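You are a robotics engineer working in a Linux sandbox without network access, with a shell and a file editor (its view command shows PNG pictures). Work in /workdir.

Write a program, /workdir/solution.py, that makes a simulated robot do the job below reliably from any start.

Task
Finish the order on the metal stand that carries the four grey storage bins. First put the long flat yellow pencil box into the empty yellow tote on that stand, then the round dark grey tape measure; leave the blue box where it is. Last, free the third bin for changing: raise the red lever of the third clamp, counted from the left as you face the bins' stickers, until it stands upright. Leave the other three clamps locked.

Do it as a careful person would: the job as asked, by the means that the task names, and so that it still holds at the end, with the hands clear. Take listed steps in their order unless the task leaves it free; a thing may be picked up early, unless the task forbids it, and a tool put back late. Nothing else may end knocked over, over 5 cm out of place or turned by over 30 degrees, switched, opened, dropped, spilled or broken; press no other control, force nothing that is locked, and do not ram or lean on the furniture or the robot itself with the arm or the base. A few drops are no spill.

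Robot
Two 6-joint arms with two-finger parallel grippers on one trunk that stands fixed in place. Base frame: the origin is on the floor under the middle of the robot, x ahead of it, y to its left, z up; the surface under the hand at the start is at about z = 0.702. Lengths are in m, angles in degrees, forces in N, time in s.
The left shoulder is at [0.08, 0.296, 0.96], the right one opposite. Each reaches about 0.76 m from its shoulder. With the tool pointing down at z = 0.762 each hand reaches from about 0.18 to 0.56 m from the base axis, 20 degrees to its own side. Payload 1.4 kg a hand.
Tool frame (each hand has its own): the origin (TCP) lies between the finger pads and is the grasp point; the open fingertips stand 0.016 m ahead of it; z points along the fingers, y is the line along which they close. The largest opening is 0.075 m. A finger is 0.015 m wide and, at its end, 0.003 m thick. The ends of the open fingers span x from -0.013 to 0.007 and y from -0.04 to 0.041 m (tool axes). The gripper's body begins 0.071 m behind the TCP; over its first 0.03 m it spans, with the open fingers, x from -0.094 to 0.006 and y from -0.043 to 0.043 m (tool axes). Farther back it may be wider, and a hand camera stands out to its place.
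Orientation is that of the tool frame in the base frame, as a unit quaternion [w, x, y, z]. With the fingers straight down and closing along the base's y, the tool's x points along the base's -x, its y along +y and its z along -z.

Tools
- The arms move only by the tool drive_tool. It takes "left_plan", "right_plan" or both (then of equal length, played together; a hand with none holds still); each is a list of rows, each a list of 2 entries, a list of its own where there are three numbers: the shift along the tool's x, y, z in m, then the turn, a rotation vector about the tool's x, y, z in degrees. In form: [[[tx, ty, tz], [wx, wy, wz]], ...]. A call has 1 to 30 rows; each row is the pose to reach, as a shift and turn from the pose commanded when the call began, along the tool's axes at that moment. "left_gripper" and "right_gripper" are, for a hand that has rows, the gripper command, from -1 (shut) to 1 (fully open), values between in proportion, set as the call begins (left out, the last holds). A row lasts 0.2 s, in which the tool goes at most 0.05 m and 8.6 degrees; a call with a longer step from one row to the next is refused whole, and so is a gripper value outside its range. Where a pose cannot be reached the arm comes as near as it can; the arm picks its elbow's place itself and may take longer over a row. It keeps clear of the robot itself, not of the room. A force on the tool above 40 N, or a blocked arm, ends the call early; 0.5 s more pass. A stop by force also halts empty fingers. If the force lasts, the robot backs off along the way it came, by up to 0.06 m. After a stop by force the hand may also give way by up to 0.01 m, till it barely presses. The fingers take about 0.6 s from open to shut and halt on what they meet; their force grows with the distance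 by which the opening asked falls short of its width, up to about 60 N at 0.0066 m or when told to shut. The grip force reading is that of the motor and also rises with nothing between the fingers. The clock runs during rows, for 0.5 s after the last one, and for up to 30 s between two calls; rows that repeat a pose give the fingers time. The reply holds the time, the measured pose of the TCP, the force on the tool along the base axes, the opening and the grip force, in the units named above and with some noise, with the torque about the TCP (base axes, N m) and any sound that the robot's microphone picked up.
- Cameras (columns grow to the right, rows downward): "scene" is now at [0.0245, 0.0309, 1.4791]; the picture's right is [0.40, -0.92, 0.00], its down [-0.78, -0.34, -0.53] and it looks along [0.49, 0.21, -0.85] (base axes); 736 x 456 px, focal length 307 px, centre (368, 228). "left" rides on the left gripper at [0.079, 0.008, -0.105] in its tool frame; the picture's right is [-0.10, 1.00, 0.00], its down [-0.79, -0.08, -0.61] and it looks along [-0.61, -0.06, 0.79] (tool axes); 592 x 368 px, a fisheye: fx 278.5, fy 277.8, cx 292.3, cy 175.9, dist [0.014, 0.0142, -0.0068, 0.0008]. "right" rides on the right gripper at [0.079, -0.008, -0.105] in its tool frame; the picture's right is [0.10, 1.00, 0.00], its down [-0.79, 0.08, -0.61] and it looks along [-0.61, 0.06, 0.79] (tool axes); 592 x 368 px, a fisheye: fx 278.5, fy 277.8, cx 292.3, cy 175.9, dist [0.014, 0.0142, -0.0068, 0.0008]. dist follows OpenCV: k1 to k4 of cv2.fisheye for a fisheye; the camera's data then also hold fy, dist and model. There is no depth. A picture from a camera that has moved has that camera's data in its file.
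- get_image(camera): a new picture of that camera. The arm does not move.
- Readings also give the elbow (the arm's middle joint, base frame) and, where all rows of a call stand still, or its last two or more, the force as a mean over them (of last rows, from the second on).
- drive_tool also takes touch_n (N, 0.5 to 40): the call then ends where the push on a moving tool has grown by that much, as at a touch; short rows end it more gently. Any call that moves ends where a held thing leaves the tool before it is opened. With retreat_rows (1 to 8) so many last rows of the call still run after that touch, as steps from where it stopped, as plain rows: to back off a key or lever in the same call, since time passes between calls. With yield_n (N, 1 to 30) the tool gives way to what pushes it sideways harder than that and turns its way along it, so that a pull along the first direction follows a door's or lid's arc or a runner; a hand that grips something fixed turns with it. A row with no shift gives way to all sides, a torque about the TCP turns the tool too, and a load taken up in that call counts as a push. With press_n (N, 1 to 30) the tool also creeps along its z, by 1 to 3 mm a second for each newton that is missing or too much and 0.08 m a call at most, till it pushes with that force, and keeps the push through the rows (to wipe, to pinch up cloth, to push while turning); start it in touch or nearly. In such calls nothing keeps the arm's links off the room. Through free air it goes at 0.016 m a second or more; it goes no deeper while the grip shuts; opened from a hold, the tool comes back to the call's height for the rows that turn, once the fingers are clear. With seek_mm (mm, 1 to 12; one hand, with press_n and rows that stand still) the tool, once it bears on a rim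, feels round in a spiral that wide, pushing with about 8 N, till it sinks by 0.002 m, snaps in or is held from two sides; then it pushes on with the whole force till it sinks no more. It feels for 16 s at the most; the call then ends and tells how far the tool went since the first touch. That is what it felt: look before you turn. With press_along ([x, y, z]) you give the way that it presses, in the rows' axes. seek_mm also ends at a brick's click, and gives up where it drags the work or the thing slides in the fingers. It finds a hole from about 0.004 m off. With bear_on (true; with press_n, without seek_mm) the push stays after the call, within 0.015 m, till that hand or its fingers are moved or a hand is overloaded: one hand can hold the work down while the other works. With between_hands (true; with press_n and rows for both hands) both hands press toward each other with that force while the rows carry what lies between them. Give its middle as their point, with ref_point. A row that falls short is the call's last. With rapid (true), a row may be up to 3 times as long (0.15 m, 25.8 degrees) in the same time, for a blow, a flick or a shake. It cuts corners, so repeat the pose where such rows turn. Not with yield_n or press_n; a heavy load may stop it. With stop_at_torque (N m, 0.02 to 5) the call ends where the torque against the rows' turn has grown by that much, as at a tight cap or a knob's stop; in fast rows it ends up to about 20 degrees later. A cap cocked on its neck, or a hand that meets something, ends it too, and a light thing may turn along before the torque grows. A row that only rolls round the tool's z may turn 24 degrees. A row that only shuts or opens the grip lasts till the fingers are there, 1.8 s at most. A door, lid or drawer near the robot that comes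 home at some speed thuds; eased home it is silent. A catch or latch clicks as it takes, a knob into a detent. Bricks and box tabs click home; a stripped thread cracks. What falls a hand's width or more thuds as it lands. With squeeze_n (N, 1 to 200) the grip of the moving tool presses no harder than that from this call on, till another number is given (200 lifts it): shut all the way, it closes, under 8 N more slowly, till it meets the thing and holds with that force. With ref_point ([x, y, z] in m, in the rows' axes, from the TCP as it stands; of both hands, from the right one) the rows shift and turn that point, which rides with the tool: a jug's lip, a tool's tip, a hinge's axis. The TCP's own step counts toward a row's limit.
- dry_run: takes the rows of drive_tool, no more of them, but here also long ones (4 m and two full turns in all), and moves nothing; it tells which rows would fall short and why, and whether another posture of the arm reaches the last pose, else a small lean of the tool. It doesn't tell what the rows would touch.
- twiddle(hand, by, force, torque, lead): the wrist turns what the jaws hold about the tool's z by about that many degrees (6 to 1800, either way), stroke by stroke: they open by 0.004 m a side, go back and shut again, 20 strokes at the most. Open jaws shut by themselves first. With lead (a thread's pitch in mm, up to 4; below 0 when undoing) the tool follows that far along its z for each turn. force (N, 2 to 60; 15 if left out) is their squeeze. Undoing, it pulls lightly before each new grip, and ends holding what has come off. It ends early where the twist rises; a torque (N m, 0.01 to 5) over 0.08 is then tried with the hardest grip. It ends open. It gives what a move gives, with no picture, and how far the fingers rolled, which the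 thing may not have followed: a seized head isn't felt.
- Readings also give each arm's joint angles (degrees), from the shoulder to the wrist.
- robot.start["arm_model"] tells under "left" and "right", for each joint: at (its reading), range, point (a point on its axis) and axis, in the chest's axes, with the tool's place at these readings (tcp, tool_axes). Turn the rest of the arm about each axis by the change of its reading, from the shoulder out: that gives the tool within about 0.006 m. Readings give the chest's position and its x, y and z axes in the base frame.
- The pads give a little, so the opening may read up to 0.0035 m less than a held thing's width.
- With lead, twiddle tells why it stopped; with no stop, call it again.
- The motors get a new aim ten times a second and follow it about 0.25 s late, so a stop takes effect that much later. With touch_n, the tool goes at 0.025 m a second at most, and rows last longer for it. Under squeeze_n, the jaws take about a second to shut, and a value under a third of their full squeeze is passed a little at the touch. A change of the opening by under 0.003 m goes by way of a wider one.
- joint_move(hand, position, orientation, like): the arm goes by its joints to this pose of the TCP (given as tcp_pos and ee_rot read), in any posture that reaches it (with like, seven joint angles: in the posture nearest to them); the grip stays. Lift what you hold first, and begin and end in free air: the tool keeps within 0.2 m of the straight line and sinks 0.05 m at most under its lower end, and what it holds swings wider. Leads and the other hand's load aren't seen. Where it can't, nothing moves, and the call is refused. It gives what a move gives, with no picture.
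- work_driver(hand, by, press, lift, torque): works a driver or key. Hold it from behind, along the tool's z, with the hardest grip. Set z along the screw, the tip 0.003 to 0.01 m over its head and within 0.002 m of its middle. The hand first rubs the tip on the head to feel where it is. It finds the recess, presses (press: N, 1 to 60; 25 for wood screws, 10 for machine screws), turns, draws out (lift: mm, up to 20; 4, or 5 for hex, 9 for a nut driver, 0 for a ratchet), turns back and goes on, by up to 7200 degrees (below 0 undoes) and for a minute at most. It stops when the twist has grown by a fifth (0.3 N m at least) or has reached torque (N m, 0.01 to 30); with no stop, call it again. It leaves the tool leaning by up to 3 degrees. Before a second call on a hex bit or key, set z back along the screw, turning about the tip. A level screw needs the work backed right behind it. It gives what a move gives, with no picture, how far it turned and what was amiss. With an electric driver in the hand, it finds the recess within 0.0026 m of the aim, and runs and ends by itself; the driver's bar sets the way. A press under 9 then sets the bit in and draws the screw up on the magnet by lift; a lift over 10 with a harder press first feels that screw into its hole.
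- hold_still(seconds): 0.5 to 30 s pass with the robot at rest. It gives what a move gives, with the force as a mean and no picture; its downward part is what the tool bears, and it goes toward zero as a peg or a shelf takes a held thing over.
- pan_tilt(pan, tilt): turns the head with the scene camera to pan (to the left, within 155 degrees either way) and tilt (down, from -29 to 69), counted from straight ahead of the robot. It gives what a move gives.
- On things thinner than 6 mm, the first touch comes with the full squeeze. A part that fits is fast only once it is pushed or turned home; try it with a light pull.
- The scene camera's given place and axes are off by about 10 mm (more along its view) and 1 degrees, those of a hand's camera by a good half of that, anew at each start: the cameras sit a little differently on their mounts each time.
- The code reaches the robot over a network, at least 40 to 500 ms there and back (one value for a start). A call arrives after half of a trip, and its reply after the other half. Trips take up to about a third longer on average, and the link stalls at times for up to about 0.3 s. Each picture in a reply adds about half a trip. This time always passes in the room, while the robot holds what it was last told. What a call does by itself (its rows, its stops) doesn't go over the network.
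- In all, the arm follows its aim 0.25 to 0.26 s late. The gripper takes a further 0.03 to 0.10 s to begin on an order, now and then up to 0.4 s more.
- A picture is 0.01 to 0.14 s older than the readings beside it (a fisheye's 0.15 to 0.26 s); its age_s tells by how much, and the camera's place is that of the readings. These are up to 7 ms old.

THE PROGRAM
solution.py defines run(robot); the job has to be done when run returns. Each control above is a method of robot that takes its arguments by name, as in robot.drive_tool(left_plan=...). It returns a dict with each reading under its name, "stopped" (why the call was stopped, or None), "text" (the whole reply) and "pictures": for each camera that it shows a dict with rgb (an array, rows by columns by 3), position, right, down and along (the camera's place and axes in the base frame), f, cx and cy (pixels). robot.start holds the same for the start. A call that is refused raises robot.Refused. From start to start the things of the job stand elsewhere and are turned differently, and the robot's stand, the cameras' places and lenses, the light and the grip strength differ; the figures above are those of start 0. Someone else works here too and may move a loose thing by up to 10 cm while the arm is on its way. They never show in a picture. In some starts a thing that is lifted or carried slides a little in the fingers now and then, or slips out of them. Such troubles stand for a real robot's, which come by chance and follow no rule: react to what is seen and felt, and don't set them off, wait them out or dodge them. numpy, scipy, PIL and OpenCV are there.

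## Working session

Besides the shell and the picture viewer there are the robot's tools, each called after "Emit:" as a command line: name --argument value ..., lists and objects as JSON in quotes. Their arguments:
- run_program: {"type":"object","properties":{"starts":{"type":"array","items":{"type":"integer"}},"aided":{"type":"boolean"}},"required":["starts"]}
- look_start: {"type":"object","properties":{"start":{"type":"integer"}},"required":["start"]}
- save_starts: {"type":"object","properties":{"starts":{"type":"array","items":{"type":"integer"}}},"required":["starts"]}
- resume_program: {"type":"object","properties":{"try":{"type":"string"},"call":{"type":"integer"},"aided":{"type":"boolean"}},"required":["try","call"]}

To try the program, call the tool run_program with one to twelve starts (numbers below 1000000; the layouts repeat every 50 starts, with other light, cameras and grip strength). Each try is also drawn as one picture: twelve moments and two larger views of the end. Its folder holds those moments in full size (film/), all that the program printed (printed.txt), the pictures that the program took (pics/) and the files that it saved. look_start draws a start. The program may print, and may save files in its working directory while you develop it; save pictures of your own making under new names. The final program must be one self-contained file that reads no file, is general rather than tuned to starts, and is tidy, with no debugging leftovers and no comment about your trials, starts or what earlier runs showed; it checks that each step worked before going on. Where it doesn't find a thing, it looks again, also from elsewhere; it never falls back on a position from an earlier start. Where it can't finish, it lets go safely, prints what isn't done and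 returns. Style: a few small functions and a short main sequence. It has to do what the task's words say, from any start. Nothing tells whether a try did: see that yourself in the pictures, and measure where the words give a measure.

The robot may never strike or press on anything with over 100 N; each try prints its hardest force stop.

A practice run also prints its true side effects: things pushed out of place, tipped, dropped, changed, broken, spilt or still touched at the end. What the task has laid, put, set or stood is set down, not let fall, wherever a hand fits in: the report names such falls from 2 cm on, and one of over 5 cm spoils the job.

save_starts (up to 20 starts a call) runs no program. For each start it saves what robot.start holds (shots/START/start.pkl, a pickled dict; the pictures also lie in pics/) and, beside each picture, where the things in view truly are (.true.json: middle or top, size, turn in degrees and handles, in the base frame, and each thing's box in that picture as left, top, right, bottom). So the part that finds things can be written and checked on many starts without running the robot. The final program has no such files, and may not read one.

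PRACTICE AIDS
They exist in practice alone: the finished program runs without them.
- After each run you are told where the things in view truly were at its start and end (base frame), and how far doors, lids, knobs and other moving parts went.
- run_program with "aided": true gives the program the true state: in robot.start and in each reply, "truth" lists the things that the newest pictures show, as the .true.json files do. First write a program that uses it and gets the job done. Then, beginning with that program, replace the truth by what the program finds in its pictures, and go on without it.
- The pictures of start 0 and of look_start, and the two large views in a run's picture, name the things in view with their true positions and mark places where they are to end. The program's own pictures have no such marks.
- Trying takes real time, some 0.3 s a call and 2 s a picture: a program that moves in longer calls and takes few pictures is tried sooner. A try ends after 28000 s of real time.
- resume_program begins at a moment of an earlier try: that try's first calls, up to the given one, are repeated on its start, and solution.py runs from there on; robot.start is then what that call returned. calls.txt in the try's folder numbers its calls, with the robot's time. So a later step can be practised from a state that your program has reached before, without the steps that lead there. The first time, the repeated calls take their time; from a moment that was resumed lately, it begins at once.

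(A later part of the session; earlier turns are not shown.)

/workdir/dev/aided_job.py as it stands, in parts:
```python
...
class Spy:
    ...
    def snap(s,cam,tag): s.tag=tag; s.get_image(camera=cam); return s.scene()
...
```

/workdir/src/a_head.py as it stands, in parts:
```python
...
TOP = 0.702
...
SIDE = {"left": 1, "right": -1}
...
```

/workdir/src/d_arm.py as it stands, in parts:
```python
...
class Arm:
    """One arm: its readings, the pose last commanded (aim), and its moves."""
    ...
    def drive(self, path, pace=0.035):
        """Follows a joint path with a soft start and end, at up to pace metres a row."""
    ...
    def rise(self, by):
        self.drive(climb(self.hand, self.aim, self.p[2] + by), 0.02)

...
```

```bash
cd /workdir && cat src/b_plan.py
```

```text
# ---------------------------------------------------------------- planning

def densify(path, step=0.04):
    """The same joint path in steps of at most so many radians."""
    legs = [np.linspace(a, b, int(np.abs(b - a).max() / step) + 2)[1:]
            for a, b in zip(path[:-1], path[1:])]
    return np.vstack([path[0], *legs])


def resample(path, along, at):
    return np.stack([np.interp(at, along, joint) for joint in path.T], -1)


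def climb(hand, q, height):
    """Joint path straight up to a height, the tool leaning outward as far as the wrist needs."""
    p, R, _ = forward(hand, q)
    leans = turn("ZYZ", q[0], -np.radians(np.arange(0, 70, 2)), -q[0]) @ R
    path = [q]
    for z in np.arange(height, p[2] + 0.003, -0.02)[::-1]:
        options = inverse(hand, np.r_[p[:2], z], leans)
        path += list(options[reachable(options)][:1])
    return path


def travel_room(hand, q, balls, scene):
    points, radii = body(hand, q, balls)
    return np.minimum(clearance(points, radii, scene), 1.5 * (points[..., 2] - radii - TOP))


def relax(hand, path, balls, scene):
    """Shortens a joint path while pushing it away from the obstacles."""
    path = densify(path)
    along = np.r_[0, np.cumsum(norm(np.diff(forward(hand, path)[0], axis=0)) + 0.002)]
    path = resample(path, along, np.linspace(0, along[-1], int(along[-1] / 0.025) + 4))
    nudges = np.vstack([np.zeros(6), 1e-5 * np.eye(6)])[:, None]
    weight = np.array([3, 3, 2, 1, 1, 0.3]) * 4

    def cost(flat):
        q = flat.reshape(-1, 6)
        lack = np.maximum(ROOM + 0.01 - travel_room(hand, q + nudges, balls, scene), 0)
        near = ((lack / 0.03) ** 3).sum(-1)
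        steps = np.diff(np.vstack([path[0], q, path[-1]]), axis=0)
        slope = (near[1:] - near[0]).T / 1e-5 - 2 * weight * np.diff(steps, axis=0)
        return near[0].sum() + (weight * steps ** 2).sum(), slope.ravel()

    best = minimize(cost, path[1:-1].ravel(), jac=True, method="L-BFGS-B",
                    bounds=list(zip(LOW, HIGH)) * (len(path) - 2), options={"maxiter": 60})
    return densify(np.vstack([path[0], best.x.reshape(-1, 6), path[-1]]))


def route(hand, start, goal, balls, scene):
    """A clear joint path: low and direct if there is room, else over the tote's rim."""
    options = []
    for height in (0, TOP + 0.18, TOP + 0.36):
        path = relax(hand, climb(hand, start, height) + climb(hand, goal, height)[::-1], balls, scene)
        room = travel_room(hand, path, balls, scene).min(-1)
        spare = room.min() - min(room[0], room[-1], 0.03)
        if spare > -0.004:
            return path
        options.append((spare, path))
    spare, path = max(options, key=lambda option: option[0])
    if spare < -0.02:
        raise Setback("no clear way for the arm")
    return path


def grips_for(thing):
    """Ways to hold a thing from above: tool positions and axes in its frame, and their costs."""
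    shifts = (-0.04, -0.02, 0, 0.02, 0.04) if thing.half[0] > 0.06 else (0,)
    shift, lean = grid(shifts, np.radians(range(-35, 36, 7))).T
    cost = (shift / 0.025) ** 2 + (lean / 0.6) ** 2
    return shift[:, None] * X + 0.005 * Z, turn("Y", np.pi + lean), cost


def release_gap(thing):
    return min(2 * thing.half[1] + 0.016, OPEN)


def holding_poses(thing, spots, grip_p, grip_R):
    """Tool poses (grips by spots) that hold the thing at spots (x, y, floor, yaw, bank, cost)."""
    axes = turn("ZX", spots[:, 3], spots[:, 4])
    p = spots[:, :3] + thing.half[2] * Z + apply(axes, grip_p[:, None])
    R = axes @ grip_R[:, None]
    tips_below = np.abs(R[..., 2, :]) @ (0.007, release_gap(thing) / 2, FINGERTIP)
    p[..., 2] = np.maximum(p[..., 2], spots[:, 2] + tips_below + 0.002)
    return p, R


def spot_costs(hand, thing, spots, grip_p, grip_R, gap, scene):
    """How hard it is to hold the thing with each grip at each spot; infinite if impossible."""
    p, R = holding_poses(thing, spots, grip_p, grip_R)
    q = inverse(hand, p, R)
    able = reachable(q, 0.07)
    points, radii = body(hand, q[able], hand_balls(gap))
    above = np.where(radii > 0.01, 3 * (points[..., 2] - radii - TOP), 1)
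    cost = np.full(able.shape, np.inf)
    cost[able] = crowding(np.minimum(clearance(points, radii, scene), above).min(-1))
    return cost + spots[:, 5]


def footprints(thing, spots):
    """The thing's balls as it rests at each spot."""
    balls = thing_balls(replace(thing, p=thing.half[2] * Z, R=np.eye(3)))
    return spots[:, None, :3] + apply(turn("Z", spots[:, 3])[:, None], balls[:, :3]), balls[:, 3]


def free_spots(thing, spots, scene):
    """Those spots at which the thing has room, the cramped ones at a higher cost."""
    spots[:, 5] += crowding(clearance(*footprints(thing, spots), scene).min(-1) + 0.005)
    return spots[np.isfinite(spots[:, 5])]


def pick_spots(thing):
    """Where the thing lies, with the twists and banks that the closing jaws can take up."""
    twists, steepest = ((-0.35, 0, 0.35), 0.55) if thing.half[1] < 0.02 else ((0,), 0.32)
    flip, twist, bank = grid((0, np.pi), twists, np.linspace(-steepest, steepest, 15)).T
    cost = (twist / 0.2) ** 2 + (2.5 * bank / steepest) ** 2
    return np.c_[np.tile(thing.p - thing.half[2] * Z, (len(cost), 1)), thing.yaw + flip + twist, bank, cost]


def varied(thing, spots):
    """The spots also half a turn round, and with the thing banked a little."""
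    flip, bank = grid((0, np.pi), (-0.12, 0, 0.12)).T
    change = np.c_[np.zeros((len(flip), 3)), flip, bank, (bank * thing.half[2] / 0.0025) ** 2]
    return (spots + change[:, None]).reshape(-1, 6)


def tote_spots(thing, scene):
    x, y, yaw = grid(np.linspace(-0.06, 0.06, 9), np.linspace(-0.1, 0.1, 9),
                     np.radians(range(0, 180, 15))).T
    places = scene.tote.p[:2] + np.c_[x, y] @ scene.tote.R[:2, :2].T
    floor = np.full(len(x), TOP + TOTE_FLOOR)
    return free_spots(thing, np.c_[places, floor, scene.tote.yaw + yaw, 0 * x, 0 * x], scene)


def leave_room(thing, spots, later, scene):
    """Adds to each spot in the tote the cost of setting a later thing down beside it."""
    others = tote_spots(later, scene)
    grip_p, grip_R, grip_cost = grips_for(later)
    cost = [spot_costs(hand, later, varied(later, others), grip_p, grip_R, release_gap(later), scene)
            + grip_cost[:, None] for hand in SIDE]
    cost = np.reshape(cost, (-1, len(others))).min(0)
    others, cost = others[cost < 10], cost[cost < 10]
    points, radii = footprints(replace(later, half=later.half + 0.012 * Y), others)
    for spot in spots:
        local = ((points - spot[:3]) @ turn("Z", spot[3]))[..., :2]
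        room = (box_distance(local, thing.half[:2]) - radii).min(-1)
        spot[5] += (cost + crowding(2 * room)).min(initial=12)
    return spots


def stand_spots(thing, across, scene):
    """Free spots on the front of the stand's top, at these places across it."""
    edge = scene.pivot[0] - PIVOT_TO_EDGE
    spots = grid(edge + np.arange(0.05, 0.2, 0.02), across, [TOP], np.radians(range(0, 180, 20)), [0], [0])
    points, radii = footprints(thing, spots)
    spots[:, 5] = (norm(spots[:, :2] - thing.p[:2])
                   + 0.5 * crowding((points[..., 0] - radii - edge).min(-1) - 0.005))
    return free_spots(thing, spots[(outside_tote(points, scene.tote) > 0).all(-1)], scene)


def relay_spots(thing, taker, goals, scene):
    """Spots on the stand from which the taker's hand can bring the thing on to the goals."""
    spots = stand_spots(thing, np.arange(-0.26, 0.2, 0.025), scene)
    grip_p, grip_R, cost = grips_for(thing)
    cost = cost + spot_costs(taker, thing, goals, grip_p, grip_R, release_gap(thing), scene).min(1)
    onward = cost[:, None] + spot_costs(taker, thing, varied(thing, spots), grip_p, grip_R, OPEN, scene)
    spots[:, 5] = onward.reshape(-1, len(spots)).min(0) + EXTRA_CARRY
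    return varied(thing, spots[np.isfinite(spots[:, 5])])


@dataclass
class Move:
    """One carry: the hand, its grip, where it picks the thing up and where it may set it down."""
    name: str
    hand: str
    grip_p: np.ndarray
    grip_R: np.ndarray
    origin: np.ndarray
    goals: np.ndarray
    cost: float


def easiest_carry(hand, thing, goals, scene):
    grip_p, grip_R, grip_cost = grips_for(thing)
    origins = pick_spots(thing)
    pick = spot_costs(hand, thing, origins, grip_p, grip_R, OPEN, scene)
    place = spot_costs(hand, thing, goals, grip_p, grip_R, release_gap(thing), scene)
    total = grip_cost + pick.min(1) + place.min(1, initial=np.inf)
    g = total.argmin()
    return Move(thing.name, hand, grip_p[[g]], grip_R[[g]], origins[pick[g].argmin()],
                goals[np.argsort(place[g])], total[g])


def toward_tote(name, scene, later):
    """The easiest carry of a thing into the tote, or else to within the other hand's reach."""
    thing, rest = scene.items[name], scene.without(name)
    goals = tote_spots(thing, rest)
    if later:
        goals = leave_room(thing, goals, resting(later, 0, 0, 0), rest)
    goals = varied(thing, goals)
    moves = [easiest_carry(hand, thing, spots, rest)
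             for hand, other in (("left", "right"), ("right", "left"))
             for spots in (goals, relay_spots(thing, other, goals, rest))]
    return min(moves, key=lambda move: move.cost)


def plan_move(name, scene, later):
    """The next carry for the named thing; where the later one is in its way, that goes aside."""
    move = toward_tote(name, scene, later)
    if later in scene.items and move.cost > 3 * EXTRA_CARRY:
        freed = toward_tote(name, scene.without(later), later)
        if freed.cost + 1.5 * EXTRA_CARRY < move.cost:
            thing, rest = scene.items[later], scene.without(later)
            spots = stand_spots(thing, scene.pivot[1] - np.arange(0, 0.55, 0.025), rest)
            for busy in (freed.origin, freed.goals[0]):
                spots = spots[norm(spots[:, :2] - busy[:2]) > 0.17]
            aside = easiest_carry("right", thing, varied(thing, spots), rest)
            if aside.cost + freed.cost + EXTRA_CARRY < move.cost:
                return aside
    if not np.isfinite(move.cost):
        raise Setback(f"neither hand can bring the {name} to the tote")
    return move


def lever_point(pivot, angle, radius, under=0.0):
    """A point so far along the lever and so far under it, the lever raised by this angle."""
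    return pivot + apply(turn("Y", angle + LEVER_REST), -np.multiply.outer(radius, X) - np.multiply.outer(under, Z))


def plan_stroke(hand, tips, scene):
    """Joint path that takes the shut fingertips through these points, and its cost."""
    heading, slope, roll = np.radians(grid(range(-5, 86, 5), range(10, 46, 5), range(-135, 136, 15))).T
    R = turn("ZYZ", -SIDE[hand] * heading, np.pi / 2 + slope, roll)
    total, paths = np.zeros(1), None
    for tip in tips:
        q = inverse(hand, tip - FINGERTIP * R[..., 2], R)
        able = reachable(q, 0.07)
        q = q[able]
        points, radii = body(hand, q, hand_balls(0))
        far = norm(points - tip) > 0.06
        room = np.minimum(clearance(points, radii, scene), 2 * (points[..., 2] - radii - TOP))
        cost = crowding(np.where(far, room, 1).min(-1)) + (slope[able] / 0.5) ** 2
        q, cost = q[np.isfinite(cost)], cost[np.isfinite(cost)]
        if not len(q):
            return None, np.inf
        if paths is None:
            total, paths = cost, q[:, None]
            continue
        ways = total + 30 * norm(q[:, None] - paths[:, -1]) ** 2
        total = ways.min(1) + cost
        paths = np.concatenate([paths[ways.argmin(1)], q[:, None]], 1)
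    return paths[total.argmin()], total.min()
```

```bash
cd /workdir && cat src/c_vision.py src/d_arm.py
```

```text
# ---------------------------------------------------------------- vision

class View:
    """A picture, with its colour cast taken out, and the camera that took it."""

    def __init__(self, picture, shift=0.0):
        self.place = np.asarray(picture["position"]) + shift
        self.axes = np.stack([picture["right"], picture["down"], picture["along"]], 1)
        self.focal = np.array([picture["f"], picture.get("fy", picture["f"])])
        self.centre = np.array([picture["cx"], picture["cy"]]) - 0.5
        self.bend = np.r_[picture["dist"][::-1], 1] if picture.get("model") == "fisheye" else None
        rgb = cv2.GaussianBlur(picture["rgb"].astype(np.float32), (0, 0), 0.7) + 1
        grey = (rgb.min(-1) > 0.7 * rgb.max(-1)) & (rgb.min(-1) > 40) & (rgb.max(-1) < 240)
        cast = np.median(rgb[grey] / rgb[grey].mean(-1, keepdims=True), 0) if grey.mean() > 0.1 else 1
        self.rgb = rgb / cast
        self.hidden = np.ones(rgb.shape[:2], np.uint8)
        self.hidden[3:-3, 3:-3] = 0

    def pixels(self, points):
        local = (points - self.place) @ self.axes
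        if self.bend is None:
            scale = 1 / np.maximum(local[..., 2], 0.01)
        else:
            off = norm(local[..., :2]) + 1e-9
            angle = np.arctan2(off, local[..., 2])
            scale = angle * np.polyval(self.bend, angle ** 2) / off
        return self.centre + self.focal * local[..., :2] * scale[..., None]

    def rays(self, pixels):
        flat = (pixels - self.centre) / self.focal
        off = angle = norm(flat)[..., None] + 1e-9
        if self.bend is None:
            angle = np.arctan(off)
        else:
            for _ in range(4):
                angle = off / np.polyval(self.bend, angle ** 2)
        return np.concatenate([flat / off * np.sin(angle), np.cos(angle)], -1) @ self.axes.T

    def at_height(self, pixels, z):
        rays = self.rays(pixels)
        return self.place + rays * (z - self.place[2]) / np.minimum(rays[..., 2:], -1e-3)

    def cue(self, name):
        """An image in which the named thing is brighter than its surroundings."""
        r, g, b = np.moveaxis(self.rgb, -1, 0)
        if name == TAPE:
            return -np.log(self.rgb.max(-1) + 5)
        colour = {BLUE: b - r, HANDLE: r - g - 2 * np.maximum(g - b, 0)}.get(name, np.minimum(r, g) - b)
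        return np.clip(colour / (self.rgb.mean(-1) + 15), 0, 0.45)

    def cover(self, points, margin=1):
        """A mask of the convex shape that these points span."""
        hull = cv2.convexHull(np.clip(self.pixels(points), -2000, 2000).astype(np.int32))
        mask = cv2.fillConvexPoly(np.zeros_like(self.hidden), hull, 1)
        return cv2.polylines(mask, [hull], True, 1, 2 * margin - 1)


def sample(image, pixels):
    return map_coordinates(image, [pixels[..., 1], pixels[..., 0]], order=1, mode="nearest")


def corners(thing):
    """Points that span a thing's shape."""
    local = grid((-1, 1), (-1, 1), (-1, 1)) * thing.half
    arc = np.linspace(0, np.pi, 11)
    if thing.name == TAPE:
        arch = np.vstack([np.c_[np.cos(arc), np.sin(arc)], [(-1, -1), (1, -1)]])
        local = np.array([(x, side, z) for x, z in arch for side in (-1, 1)])
        local = local[:, [0, 1, 2] if thing.half[2] > thing.half[1] else [0, 2, 1]] * thing.half
    if thing.name == TOTE:
        local[:, :2] -= np.sign(local[:, :2]) * (TOTE_CORNER + TOTE_TAPER * (local[:, 2:] < 0))
        local = (local[:, None] + TOTE_CORNER * turn("Z", np.arange(16) * np.pi / 8) @ X).reshape(-1, 3)
    return thing.p + local @ thing.R.T


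def outline(view, thing, count=90):
    """Points along a thing's outline as the camera sees it, and the way outward in the picture."""
    points = corners(thing)
    sight = points - view.place
    axis = (sight / norm(sight)[:, None]).mean(0)
    across = np.cross(axis, view.axes[:, 0])
    flat = sight @ np.c_[np.cross(across, axis), across] / np.maximum(sight @ axis, 0.01)[:, None]
    ring = cv2.convexHull(flat.astype(np.float32), returnPoints=False).ravel()
    ring = points[np.r_[ring, ring[0]]]
    along = np.r_[0, np.cumsum(norm(np.diff(view.pixels(ring), axis=0)))]
    at = (np.arange(count) + 0.5) / count * along[-1]
    points = resample(ring, along, at)
    way = view.pixels(resample(ring, along, at + 0.05)) - view.pixels(points)
    return points, way[:, ::-1] * (1, -1) / (norm(way)[:, None] + 1e-9)


def contrast(cue, pixels, outward, span):
    return sample(cue, pixels - span * outward) - sample(cue, pixels + span * outward)


def fit(view, cue, guess, doubt, reaches):
    """Draws a thing's outline onto the edges in the picture.

    doubt is how far the guess may be off (shift in m, then turn in rad) and reaches how many
    pixels to search in each round. Gives the fitted thing and the share of its outline found.
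    """
    span = 1.2 if view.bend is None else 2.0
    change, thing = np.zeros(6), guess

    def moved(change):
        shift, spin = (change * doubt).reshape(2, 3)
        return replace(guess, p=guess.p + shift, R=cv2.Rodrigues(spin)[0] @ guess.R)

    for reach in reaches:
        points, outward = outline(view, thing)
        pixels = view.pixels(points)
        offsets = np.linspace(-reach, reach, 41)
        probes = pixels[:, None] + offsets[:, None] * outward[:, None]
        steps = contrast(cue, probes, outward[:, None], span) * (sample(view.hidden, probes) == 0)
        best = (steps * (1 - 0.3 * (offsets / reach) ** 2)).argmax(1)
        edges = pixels + offsets[best, None] * outward
        weight = np.clip((steps.max(1) - 0.04) / 0.12, 0, 1) * (sample(view.hidden, pixels) == 0)
        local = (points - thing.p) @ thing.R

        def misses(change):
            trial = moved(change)
            return dot(view.pixels(trial.p + local @ trial.R.T) - edges, outward)

        for _ in range(3):
            miss = misses(change)
            slope = np.stack([misses(change + step) - miss for step in 1e-3 * np.eye(6)]) / 1e-3
            trust = weight / (1 + (4 * miss / reach) ** 2) / (2 + reach / 2) ** 2
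            change = change - np.linalg.solve(slope * trust @ slope.T + np.eye(6), slope * trust @ miss + change)
        thing = moved(change)
    points, outward = outline(view, thing)
    pixels = view.pixels(points)
    seen = sample(view.hidden, pixels) == 0
    found = np.clip(contrast(cue, pixels, outward, span) / 0.2, 0, 1)[seen]
    return thing, found.sum() / max(seen.sum(), 0.4 * len(seen))


def blobs(view, mask, height, least_area):
    """Where the patches of a mask lie, taken to be at that height; the largest first."""
    _, _, stats, centres = cv2.connectedComponentsWithStats((mask & (view.hidden == 0)).astype(np.uint8))
    places = view.at_height(centres[1:], height)
    areas = stats[1:, cv2.CC_STAT_AREA] * ((places - view.place) @ view.axes[:, 2] / view.focal[0]) ** 2
    return [places[i] for i in np.argsort(-areas) if areas[i] > least_area]


def find_handles(view):
    places = blobs(view, view.cue(HANDLE) > 0.4, TOP + PIVOT_HEIGHT + 0.018, 6e-4)
    return [p for p in places if p[0] < 0.9]


def third_pivot(handles):
    """The third lever's pivot, from a row of red handles in which both outer ones show."""
    for first, last in product(handles, handles):
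        if abs(first[1] - last[1] - 3 * CLAMP_PITCH) < 0.1 and abs(first[0] - last[0]) < 0.07:
            third = (first + 2 * last) / 3
            third = next((p for p in handles if norm(p - third) < 0.02), third)
            return third - lever_point(np.zeros(3), 0, HANDLE_RADIUS)
    return None


def ways_to_lie(name):
    long, wide, high = HALF_SIZE[name]
    return [np.array([long, wide, high])] + [np.array([long, high, wide])] * (name in (BOX, TAPE))


def find(view, cue, name, places):
    """The named thing at whichever of these rough places it shows best, or None."""
    reaches = (24, 16, 10, 6, 3, 2) if name == TOTE else (7, 5, 3, 2)
    best, best_share = None, 0.45
    for place, half in product(places, ways_to_lie(name)):
        for yaw in np.arange(0, np.pi * (2 if name == TAPE and half[1] > half[2] else 1), np.pi / 6):
            guess = Thing(name, np.r_[place[:2], TOP + half[2]], turn("Z", yaw), half)
            thing, share = fit(view, cue, guess, (0.05, 0.05, 1e-4, 1e-4, 1e-4, 0.5), reaches)
            share -= 0.05 * (half[2] != HALF_SIZE[name][2])
            if share > best_share:
                best, best_share = thing, share
    return best


def find_things(view, pivot):
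    """The tote and the small things that the head camera shows on the stand's top."""
    top = view.cover(grid(pivot[0] + np.array([0.015 - PIVOT_TO_EDGE, 0.02]),
                          pivot[1] + np.array([-1.35, 2.3]) * CLAMP_PITCH, [TOP])) > 0
    things = {}
    for name in (TOTE, BLUE, BOX, TAPE):
        cue = view.cue(name)
        if name == TAPE:
            mask = cv2.morphologyEx(cue, cv2.MORPH_TOPHAT, np.ones((45, 45))) > 0.45
            mask = cv2.morphologyEx(mask.astype(np.uint8), cv2.MORPH_OPEN, np.ones((3, 3)))
        else:
            mask = (cue > (0.3 if name == TOTE else 0.14)).astype(np.uint8)
        mask = cv2.morphologyEx(mask & (1 - view.hidden), cv2.MORPH_CLOSE, np.ones((9, 9))) > 0
        half = HALF_SIZE[name]
        places = blobs(view, mask if name == TOTE else mask & top, TOP + half[2], half[0] * half[1])
        thing = find(view, cue, name, [p for p in places if p[0] < pivot[0] - 0.03][:3])
        if thing:
            things[name] = thing
            view.hidden |= view.cover(corners(thing), 4 if name == TOTE else 1)
    return things


# ---------------------------------------------------------------- motion

class Arm:
    """One arm: its readings, the pose last commanded (aim), and its moves."""

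    def __init__(self, robot, hand):
        self.robot, self.hand = robot, hand
        self.load = None  # the held thing, in the tool frame
        self.note(robot.start)
        self.aim = self.q

    def note(self, reply):
        self.p = np.array(reply[f"{self.hand}_tcp_pos"])
        self.R = Rotation.from_quat(np.roll(reply[f"{self.hand}_ee_rot"], -1)).as_matrix()
        self.q = inverse(self.hand, self.p, self.R)
        self.gap = reply[f"{self.hand}_finger_gap"]

    def call(self, rows, **options):
        reply = self.robot.drive_tool(**{f"{self.hand}_plan": rows}, **options)
        self.note(reply)
        if reply["stopped"] or "out of reach" in reply["text"]:
            self.aim = self.q
            raise Setback(reply["stopped"] or f"the {self.hand} arm fell short")

    def drive(self, path, pace=0.035):
        """Follows a joint path with a soft start and end, at up to pace metres a row."""
        path = densify(np.vstack([self.aim, path]))
        p, R, _ = forward(self.hand, path)
        swept = Rotation.from_matrix(np.swapaxes(R[:-1], 1, 2) @ R[1:]).magnitude()
        along = np.r_[0, np.cumsum(np.maximum(norm(np.diff(p, axis=0)) / pace, swept / 0.13) + 1e-6)]
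        count = int(along[-1]) + 3 if along[-1] > 1 else 1
        speed = np.minimum(np.minimum(np.arange(count) + 1, np.arange(count, 0, -1)), 3)
        stops = resample(path, along, np.cumsum(speed) / speed.sum() * along[-1])
        for part in np.array_split(stops, (count + 29) // 30):
            (p0, R0, _), (p, R, _) = forward(self.hand, self.aim), forward(self.hand, part)
            turns = Rotation.from_matrix(R0.T @ R).as_rotvec(degrees=True)
            self.aim = part[-1]
            self.call(np.stack([(p - p0) @ R0, turns], 1).tolist())

    def travel(self, goal, scene):
        balls = hand_balls(self.gap)
        if self.load:
            balls = np.vstack([balls, thing_balls(self.load)])
        self.drive(route(self.hand, self.aim, goal, balls, scene))

    def settle(self, goal, within=0.0015):
        """Moves to the goal and makes up for the lag of the soft joints."""
        target = forward(self.hand, goal)[0]
        for _ in range(4):
            if norm(self.p - target) < within and np.abs(goal - self.q)[4:].max() < 0.02:
                break
            self.drive(np.clip(goal + np.clip(self.aim - self.q, -0.03, 0.03), LOW - 0.05, HIGH + 0.05), 0.015)

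    def shift(self, by, pace=0.015):
        p, R, _ = forward(self.hand, self.aim)
        path = inverse(self.hand, p + np.linspace(0.25, 1, 4)[:, None] * by, R)
        self.drive(np.clip(path, LOW - 0.05, HIGH + 0.05), pace)

    def rise(self, by):
        self.drive(climb(self.hand, self.aim, self.p[2] + by), 0.02)

    def jaws(self, gap):
        self.call([[[0, 0, 0], [0, 0, 0]]], squeeze_n=SQUEEZE, **{f"{self.hand}_gripper": 2 * gap / OPEN - 1})

    def lag(self):
        """How far the tool stands above its aim."""
        return self.p[2] - forward(self.hand, self.aim)[0][2]

    def park(self, scene):
        goal = np.radians([70 * SIDE[self.hand], 5, 95, 65, 0, 0])
        if np.abs(self.aim - goal).max() > 0.1:
            self.travel(goal, scene)
```

```bash
cd /workdir && cat dev/aided_job.py dev/park_job.py dev/load.py dev/t5.py dev/t7.py dev/show.py
```

```text
import pickle,builtins
OUT=[]
def print(*a): OUT.append(' '.join(map(str,a)))
np.set_printoptions(precision=3,suppress=True,linewidth=170)
NAMES={'pencil box':BOX,'tape measure':TAPE,'stationery box':BLUE,'spare tote':TOTE}
class Spy:
    def __init__(s,r): s.r=r; s.start=r.start; s.Refused=r.Refused; s.T={}; s.log=[]; s.last=r.start; s.tag=''; s.see(r.start)
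    def see(s,rep):
        for t in rep.get('truth',[]): s.T[t['name']]=t
    def __getattr__(s,n):
        def f(**k):
            rep=getattr(s.r,n)(**k); s.see(rep)
            if 'time_s' in rep: s.last=rep
            ex=[l for l in rep['text'].split('\n') if not l.startswith(('left_','right_','chest','head','time_s','taken')) and 'joints allow' not in l]
            if ex: print('   !',rep.get('time_s'),ex)
            if n=='get_image': s.log.append(dict(tag=s.tag,cam=k['camera'],pic=rep['pictures'][k['camera']],T=dict(s.T),last={a:b for a,b in s.last.items() if a not in('pictures','truth')}))
            return rep
        return f
    def scene(s):
        T=s.T; piv=np.array(T['third clamp lever']['pivot']) if 'third clamp lever' in T else np.array(T['fourth clamp lever']['pivot'])+[0,.484,0]
        it={v:resting(v,*T[k]['centre'][:2],np.radians(T[k]['yaw'])) for k,v in NAMES.items() if k in T}
        return Scene(piv,it.pop(TOTE),it)
    def snap(s,cam,tag): s.tag=tag; s.get_image(camera=cam); return s.scene()
def carry(robot,arm,move,scene):
    thing=scene.items[move.name]; h=arm.hand
    p,R=holding_poses(thing,move.origin[None],move.grip_p,move.grip_R); p,R=p[0,0],R[0,0]; q=inverse(h,p,R)
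    arm.travel(climb(h,q,p[2]+.10)[-1],scene); arm.jaws(OPEN); robot.snap(h,'hover '+move.name)
    arm.settle(climb(h,q,TOP+2*thing.half[2]+.035)[-1]); s2=robot.snap(h,'near '+move.name)
    if norm(s2.items[move.name].p-thing.p)>.004: print('moved!'); return
    arm.settle(q,.003); robot.snap(h,'at '+move.name); arm.jaws(0); print('gap',arm.gap,'err',arm.p-p,robot.last[h+'_grip_force'],robot.last['time_s'])
    if arm.gap<.02: arm.jaws(OPEN); arm.rise(.08); return
    arm.load=replace(thing,p=-move.grip_R[0].T@move.grip_p[0],R=move.grip_R[0].T)
    arm.rise(.06); scene=robot.snap(h,'held '+move.name).without(move.name); t=robot.T[move.name]; print('held',t['centre'],t['yaw'],t['tilt'],arm.gap)
    p,R=holding_poses(thing,move.goals[:1],move.grip_p,move.grip_R); p,R=p[0,0],R[0,0]; q=inverse(h,p,R)
    if outside_tote(p,scene.tote)<0:
        arm.travel(climb(h,q,TOP+.34)[-1],scene); robot.snap(h,'over '+move.name); robot.snap('scene','over '+move.name)
    arm.travel(climb(h,q,p[2]+.05)[-1],scene); arm.settle(climb(h,q,p[2]+.02)[-1],.003); l0=arm.lag()
    for k in range(8):
        arm.shift(-.007*Z); pass
        if arm.lag()-l0>.010: break
    print('contact',round(arm.p[2]-p[2],4)); arm.shift(.005*Z); arm.load=None; arm.jaws(release_gap(thing)); arm.rise(.08); robot.snap(h,'laid '+move.name)
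    t=robot.T[move.name]; print('laid',t['centre'],t['yaw'],t['tilt'],'want',move.goals[0])
def lever(robot,arm,scene):
    a=np.radians([0,0,10,20,30,40,50,62,75,88]); tips=lever_point(scene.pivot,a,np.array([.135,.085,.085,.088,.09,.088,.085,.08,.08,.08]),np.array([.03,.022]+[.009]*8))
    path,c=plan_stroke('right',tips,scene); arm.jaws(0)
    arm.travel(climb('right',path[0],TOP+.12)[-1],scene); robot.snap('right','lever far'); arm.settle(path[0]); robot.snap('right','lever near')
    for q in path[1:]:
        arm.drive(q,.012); robot.snap('right','lever stroke'); print('lever',robot.T['third clamp lever']['now'],'lag',arm.p-forward('right',q)[0],robot.last['right_ft_force'])
    arm.shift(np.array([-.05,-.02,.01])); robot.snap('right','lever up'); print('lever',robot.T['third clamp lever']['now'])
def run(real):
    robot=Spy(real); arms={h:Arm(robot,h) for h in SIDE}
    try:
        robot.pan_tilt(pan=5,tilt=52); scene=robot.snap('scene','first')
        for a in arms.values(): a.rise(.12); a.park(scene)
        for name,later in((BOX,TAPE),(TAPE,None)):
            for k in range(6):
                scene=robot.snap('scene','parked')
                if outside_tote(scene.items[name].p,scene.tote)<0: break
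                m=plan_move(name,scene,later); arm=arms[m.hand]; print('MOVE',m.name,m.hand,round(m.cost,1),m.grip_p,np.degrees(np.arcsin(m.grip_R[0,0,2])).round(),np.degrees(m.origin[4]).round())
                try: carry(robot,arm,m,scene)
                except Setback as e: print('SETBACK',e); arm.load=None; robot.snap(m.hand,'setback'); arm.jaws(OPEN); arm.rise(.06)
                arm.park(robot.scene())
        lever(robot,arms['right'],scene); arms['right'].park(scene); robot.snap('scene','end')
    finally: open('out.txt','w').write('\n'.join(OUT)+'\n'); pickle.dump(robot.log,open('log.pkl','wb'))
def run(real):
    robot=Spy(real); arms={h:Arm(robot,h) for h in SIDE}
    try:
        for a in arms.values():
            a.rise(TOP+.31-a.p[2]); a.drive(np.radians([70 * SIDE[a.hand], 5, 85, 65, 0, 0]))
        robot.pan_tilt(pan=5,tilt=52); robot.snap('scene','parked')
    finally: pickle.dump(robot.log,open('log.pkl','wb'))
import json,pickle,sys,time,glob
for f in sorted(glob.glob('/workdir/src/[a-e]_*.py')): exec(compile(open(f).read(),f,'exec'))
np.set_printoptions(precision=3,suppress=True,linewidth=170)
NAMES={'pencil box':BOX,'tape measure':TAPE,'stationery box':BLUE,'spare tote':TOTE}
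def scene_of(L):
    T={t['name']:t for t in L}
    piv=np.array(T['third clamp lever']['pivot']) if 'third clamp lever' in T else np.array(T['fourth clamp lever']['pivot'])+[0,.484,0] if 'fourth clamp lever' in T else None
    it={v:Thing(v,np.array(T[k]['centre']),turn('Z',np.radians(T[k]['yaw'])),np.array(HALF_SIZE[v])) for k,v in NAMES.items() if k in T}
    return Scene(piv,it.pop(TOTE,None),it)
def true_scene(s):
    return scene_of([t for c in ['scene','left','right'] for t in json.load(open(f'/workdir/shots/{s}/pics/000_{c}.true.json'))['things']])
def rpose(rep,h):
    return np.array(rep[h+'_tcp_pos']),Rotation.from_quat(np.roll(rep[h+'_ee_rot'],-1)).as_matrix()
def start(s): return pickle.load(open(f'/workdir/shots/{s}/start.pkl','rb'))
def logs(pat): 
    for f in sorted(glob.glob(f'/workdir/runs/{pat}/log.pkl')):
        for e in pickle.load(open(f,'rb')): e['run']=f.split('/')[-2]; yield e
def sheet(ims,cols,out='/workdir/dev/z.png'):
    ims=list(ims)
    while len(ims)%cols: ims.append(ims[0]*0)
    cv2.imwrite(out,np.vstack([np.hstack(ims[i:i+cols]) for i in range(0,len(ims),cols)]))
def bgr(v,g=1): return np.ascontiguousarray(np.clip((v.rgb[...,::-1]/255)**g*255,0,255).astype(np.uint8))
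exec(open('dev/load.py').read())
from scipy.sparse import lil_matrix
D=[]
for s in range(30):
    d=start(s)
    for h in SIDE:
        v=View(d['pictures'][h]); p,R=rpose(d,h); v.place=R.T@(v.place-p); v.axes=R.T@v.axes; D.append((s,h,v,d[h+'_finger_gap']/2))
def nodes(t): return np.array([[t[0],0,-.035],[t[1],0,-.012],[t[2],0,.004],[t[3],0,.016],[.007,0,.016],[.007,t[4],.016],[.007,t[5],t[6]],[.007,t[7],t[8]],[.007,t[9],-.066]])
CN=[8,6,4,3,2,8,10,4]
def pts(t,w):
    N=nodes(t); P=[];T=[]
    for sd in(-1,1):
        M=(N+[0,w,0])*[1,sd,1]
        for a,b,n in zip(M[:-1],M[1:],CN):
            P+=list(a+(b-a)*((np.arange(n)+.5)/n)[:,None]); T+=[sd*(b-a)]*n
    return np.array(P),np.array(T)
def proj(v,P,e): return v.pixels((P-e[:3]-v.place)@Rotation.from_rotvec(e[3:]).as_matrix()+v.place)
def normals(v,P,T,e):
    d=proj(v,P+.01*T,e)-proj(v,P,e); d/=norm(d)[:,None]; return np.c_[d[:,1],-d[:,0]]
t=np.array([-.04,-.024,-.013,-.005,.003,.008,-.012,.02,-.05,.022]); E=np.zeros((len(D),6))
for it in range(3):
    obs=[]
    for i,(s,h,v,w) in enumerate(D):
        P,T=pts(t,.0375); n=normals(v,P,T,E[i]); g=np.log(v.rgb.max(-1))
        if it<2:
            G=grid(*[np.arange(-.012,.0121,.0012)]*3); uv=v.pixels(P-G[:,None]); sc=np.tanh((sample(g,uv+2.5*n)-sample(g,uv-2.5*n))/.5).mean(1); E[i]=np.r_[G[sc.argmax()],0,0,0]
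        uv=proj(v,P,E[i]); k=np.arange(-4,4.01,.1); q=uv[:,None]+k[:,None]*n[:,None]; g=v.rgb.max(-1); gr=sample(g,q+n[:,None])-sample(g,q-n[:,None]); j=gr.argmax(1)
        ok=(gr.max(1)>12)&(j>0)&(j<len(k)-1); obs.append((uv+k[j][:,None]*n,n,ok))
    def res(x):
        P,T=pts(x[:10],.0375); e=x[10:].reshape(-1,6)
        return np.concatenate([np.r_[dot(proj(D[i][2],P,e[i])-o,n)*ok,e[i,:3]/.004*.3,e[i,3:]/.0003] for i,(o,n,ok) in enumerate(obs)])
    m=2*sum(CN)+6; Sp=lil_matrix((m*len(D),10+6*len(D)),dtype=int); Sp[:,:10]=1
    for i in range(len(D)): Sp[i*m:(i+1)*m,10+6*i:16+6*i]=1
    r=least_squares(res,np.r_[t,E.ravel()],jac_sparsity=Sp,loss='soft_l1',f_scale=.7,x_scale=.001,max_nfev=40); t=r.x[:10]; E=r.x[10:].reshape(-1,6)
    print((t*1000).round(1),np.sqrt(np.mean(r.fun**2)),'mean',E[::2].mean(0)*1000,E[1::2].mean(0)*1000,'sd',E.std(0)*1000)
print(nodes(t).round(4).tolist()); print([int(o[2].sum()) for o in obs]); print(np.abs(E).max(0)*1000)
pickle.dump({(s,h):e for (s,h,v,w),e in zip(D,E)},open('dev/mounts.pkl','wb'))
exec(open('dev/load.py').read())
import re
ims=[]; prev=None
for e in logs(sys.argv[1]):
    if e['tag']!='parked': continue
    first=e['run']!=prev; prev=e['run']
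    v=View(e['pic']); T=scene_of(e['T'].values()); t0=time.time(); H=find_handles(v); pv=third_pivot(H)
    o=e['run'][4:]+f' H{len(H)} '+(str(((pv-T.pivot)*1000)[:2].round()) if pv is not None else 'NONE')
    th=find_things(v,T.pivot if pv is None else pv); im=bgr(v); bad=False
    for n in (TOTE,BLUE,BOX,TAPE):
        t=T.tote if n==TOTE else T.items[n]; inside=n!=TOTE and outside_tote(t.p,T.tote)<0
        if n in th:
            dy=(np.degrees(th[n].yaw-t.yaw)+90)%180-90; bad|=inside or abs(dy)>15 or norm(th[n].p-t.p)>.03
            o+=f' {n[:4]} {((th[n].p-t.p)*1000)[:2].round()} {dy:.0f}'+('*' if th[n].half[2]!=HALF_SIZE[n][2] else '')
            cv2.polylines(im,[v.pixels(outline(v,th[n])[0]).round().astype(np.int32)],True,(0,255,0))
        elif not inside: o+=f' {n} MISSING'; bad=True
    if first or bad: print(o,f'{time.time()-t0:.1f}s'); ims.append(im[60:380,40:])
sheet(ims[:9],3)
import sys,pickle,cv2,numpy as np,re
L=[e for r in sys.argv[4:] for e in pickle.load(open(r+'/log.pkl','rb')) if re.search(sys.argv[1],e['tag']+' '+e['cam'])]
cols=int(sys.argv[2]); sc=float(sys.argv[3]); ims=[]
for e in L:
    im=cv2.resize(e['pic']['rgb'][...,::-1],(int(592*sc),int(368*sc)),interpolation=cv2.INTER_AREA); cv2.putText(im,e['tag']+' '+e['cam'],(3,14),0,0.45,(0,255,0),1); ims.append(im)
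while len(ims)%cols: ims.append(ims[0]*0)
cv2.imwrite('dev/z.png',np.vstack([np.hstack(ims[i:i+cols]) for i in range(0,len(ims),cols)]))
```

View /workdir/dev/z.png

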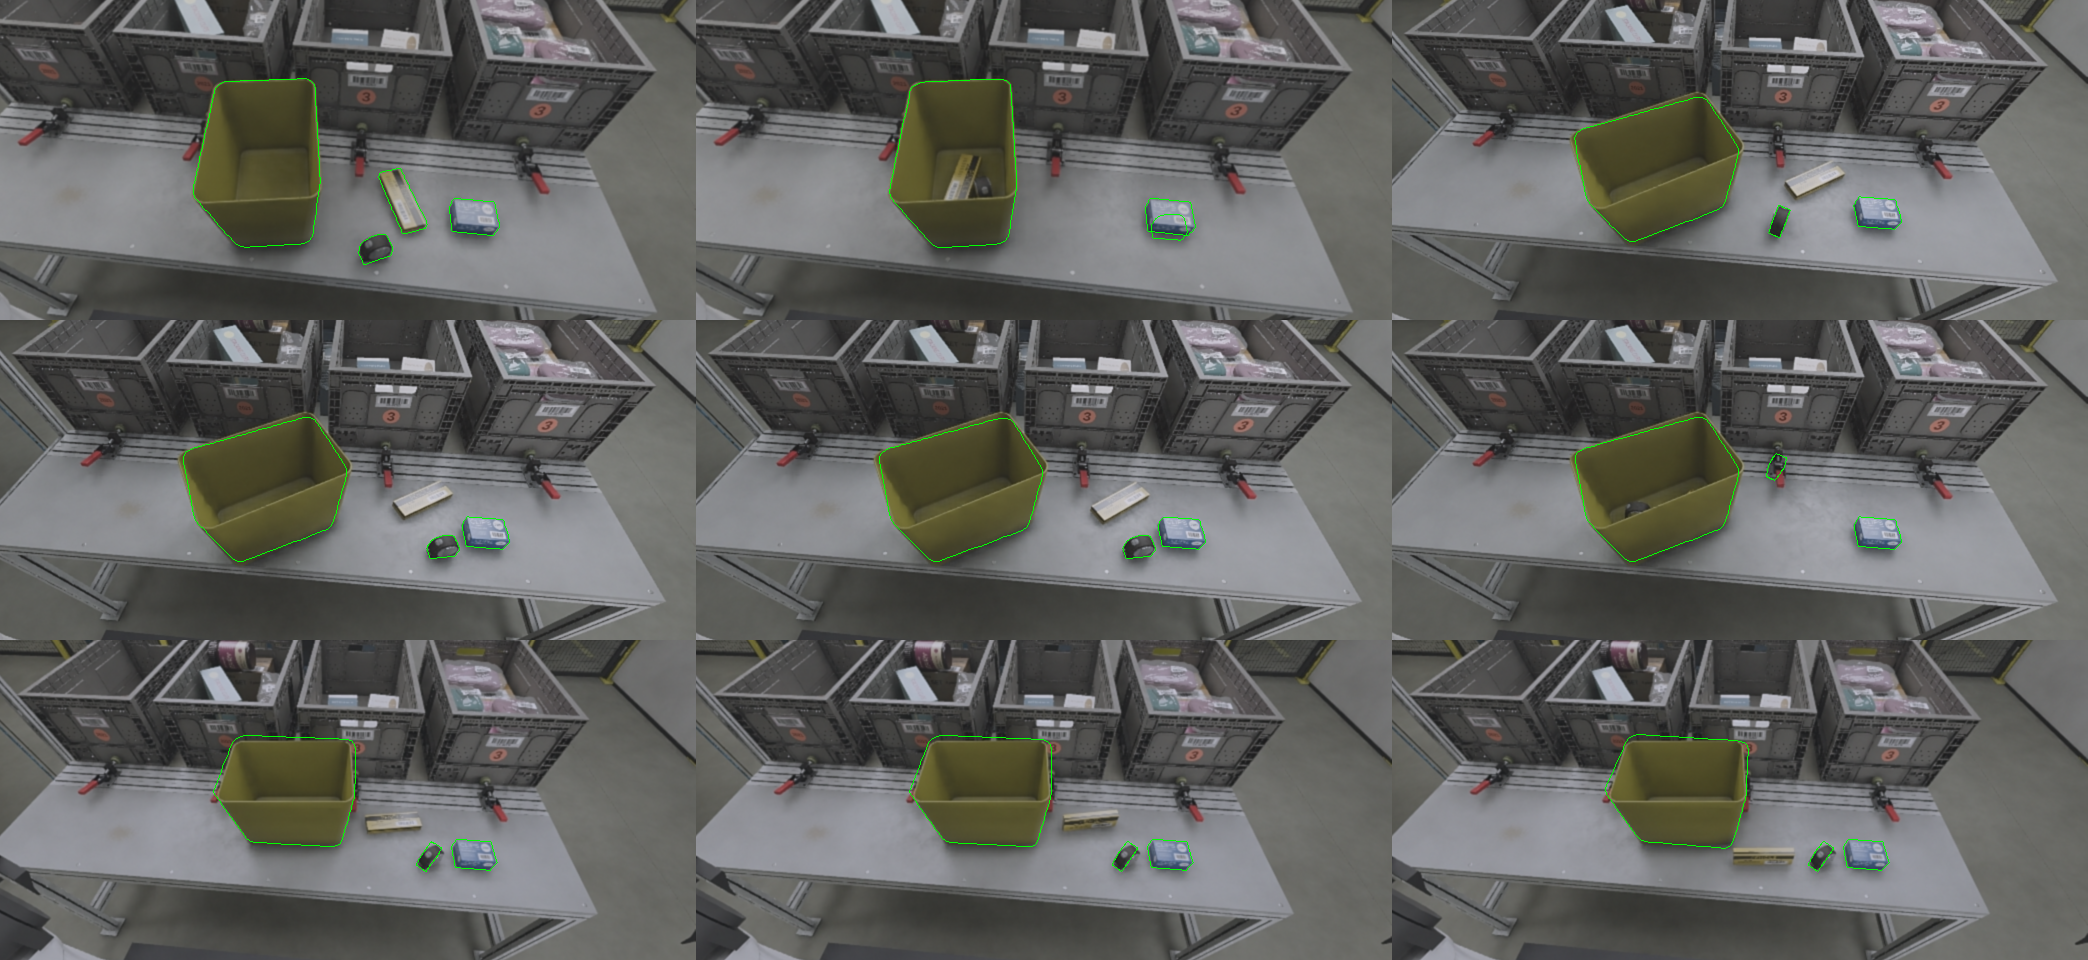

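View /workdir/start0/pics/000_scene.png

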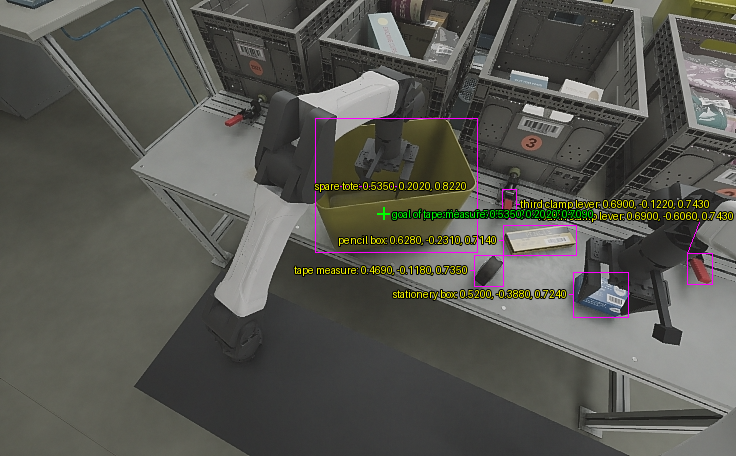

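```bash
cd /workdir && cat > dev/park_job.py <<'E'
def run(real):
    robot=Spy(real); arms={h:Arm(robot,h) for h in SIDE}
    try:
        for a in arms.values():
            robot.snap(a.hand,'start'); a.rise(TOP+.31-a.p[2]); robot.snap(a.hand,'risen'); a.drive(np.radians([70 * SIDE[a.hand], 5, 85, 65, 0, 0])); robot.snap(a.hand,'aside')
        for pan,tilt in ((100,50),(55,65),(10,25),(-45,62),(-95,52)):
            robot.pan_tilt(pan=pan,tilt=tilt); robot.snap('scene','sweep')
        robot.pan_tilt(pan=5,tilt=52); robot.snap('scene','parked')
    finally: pickle.dump(robot.log,open('log.pkl','wb'))
E
cat src/a_head.py src/b_plan.py src/d_arm.py dev/aided_job.py dev/park_job.py > solution.py
```

```text
(no output)
```

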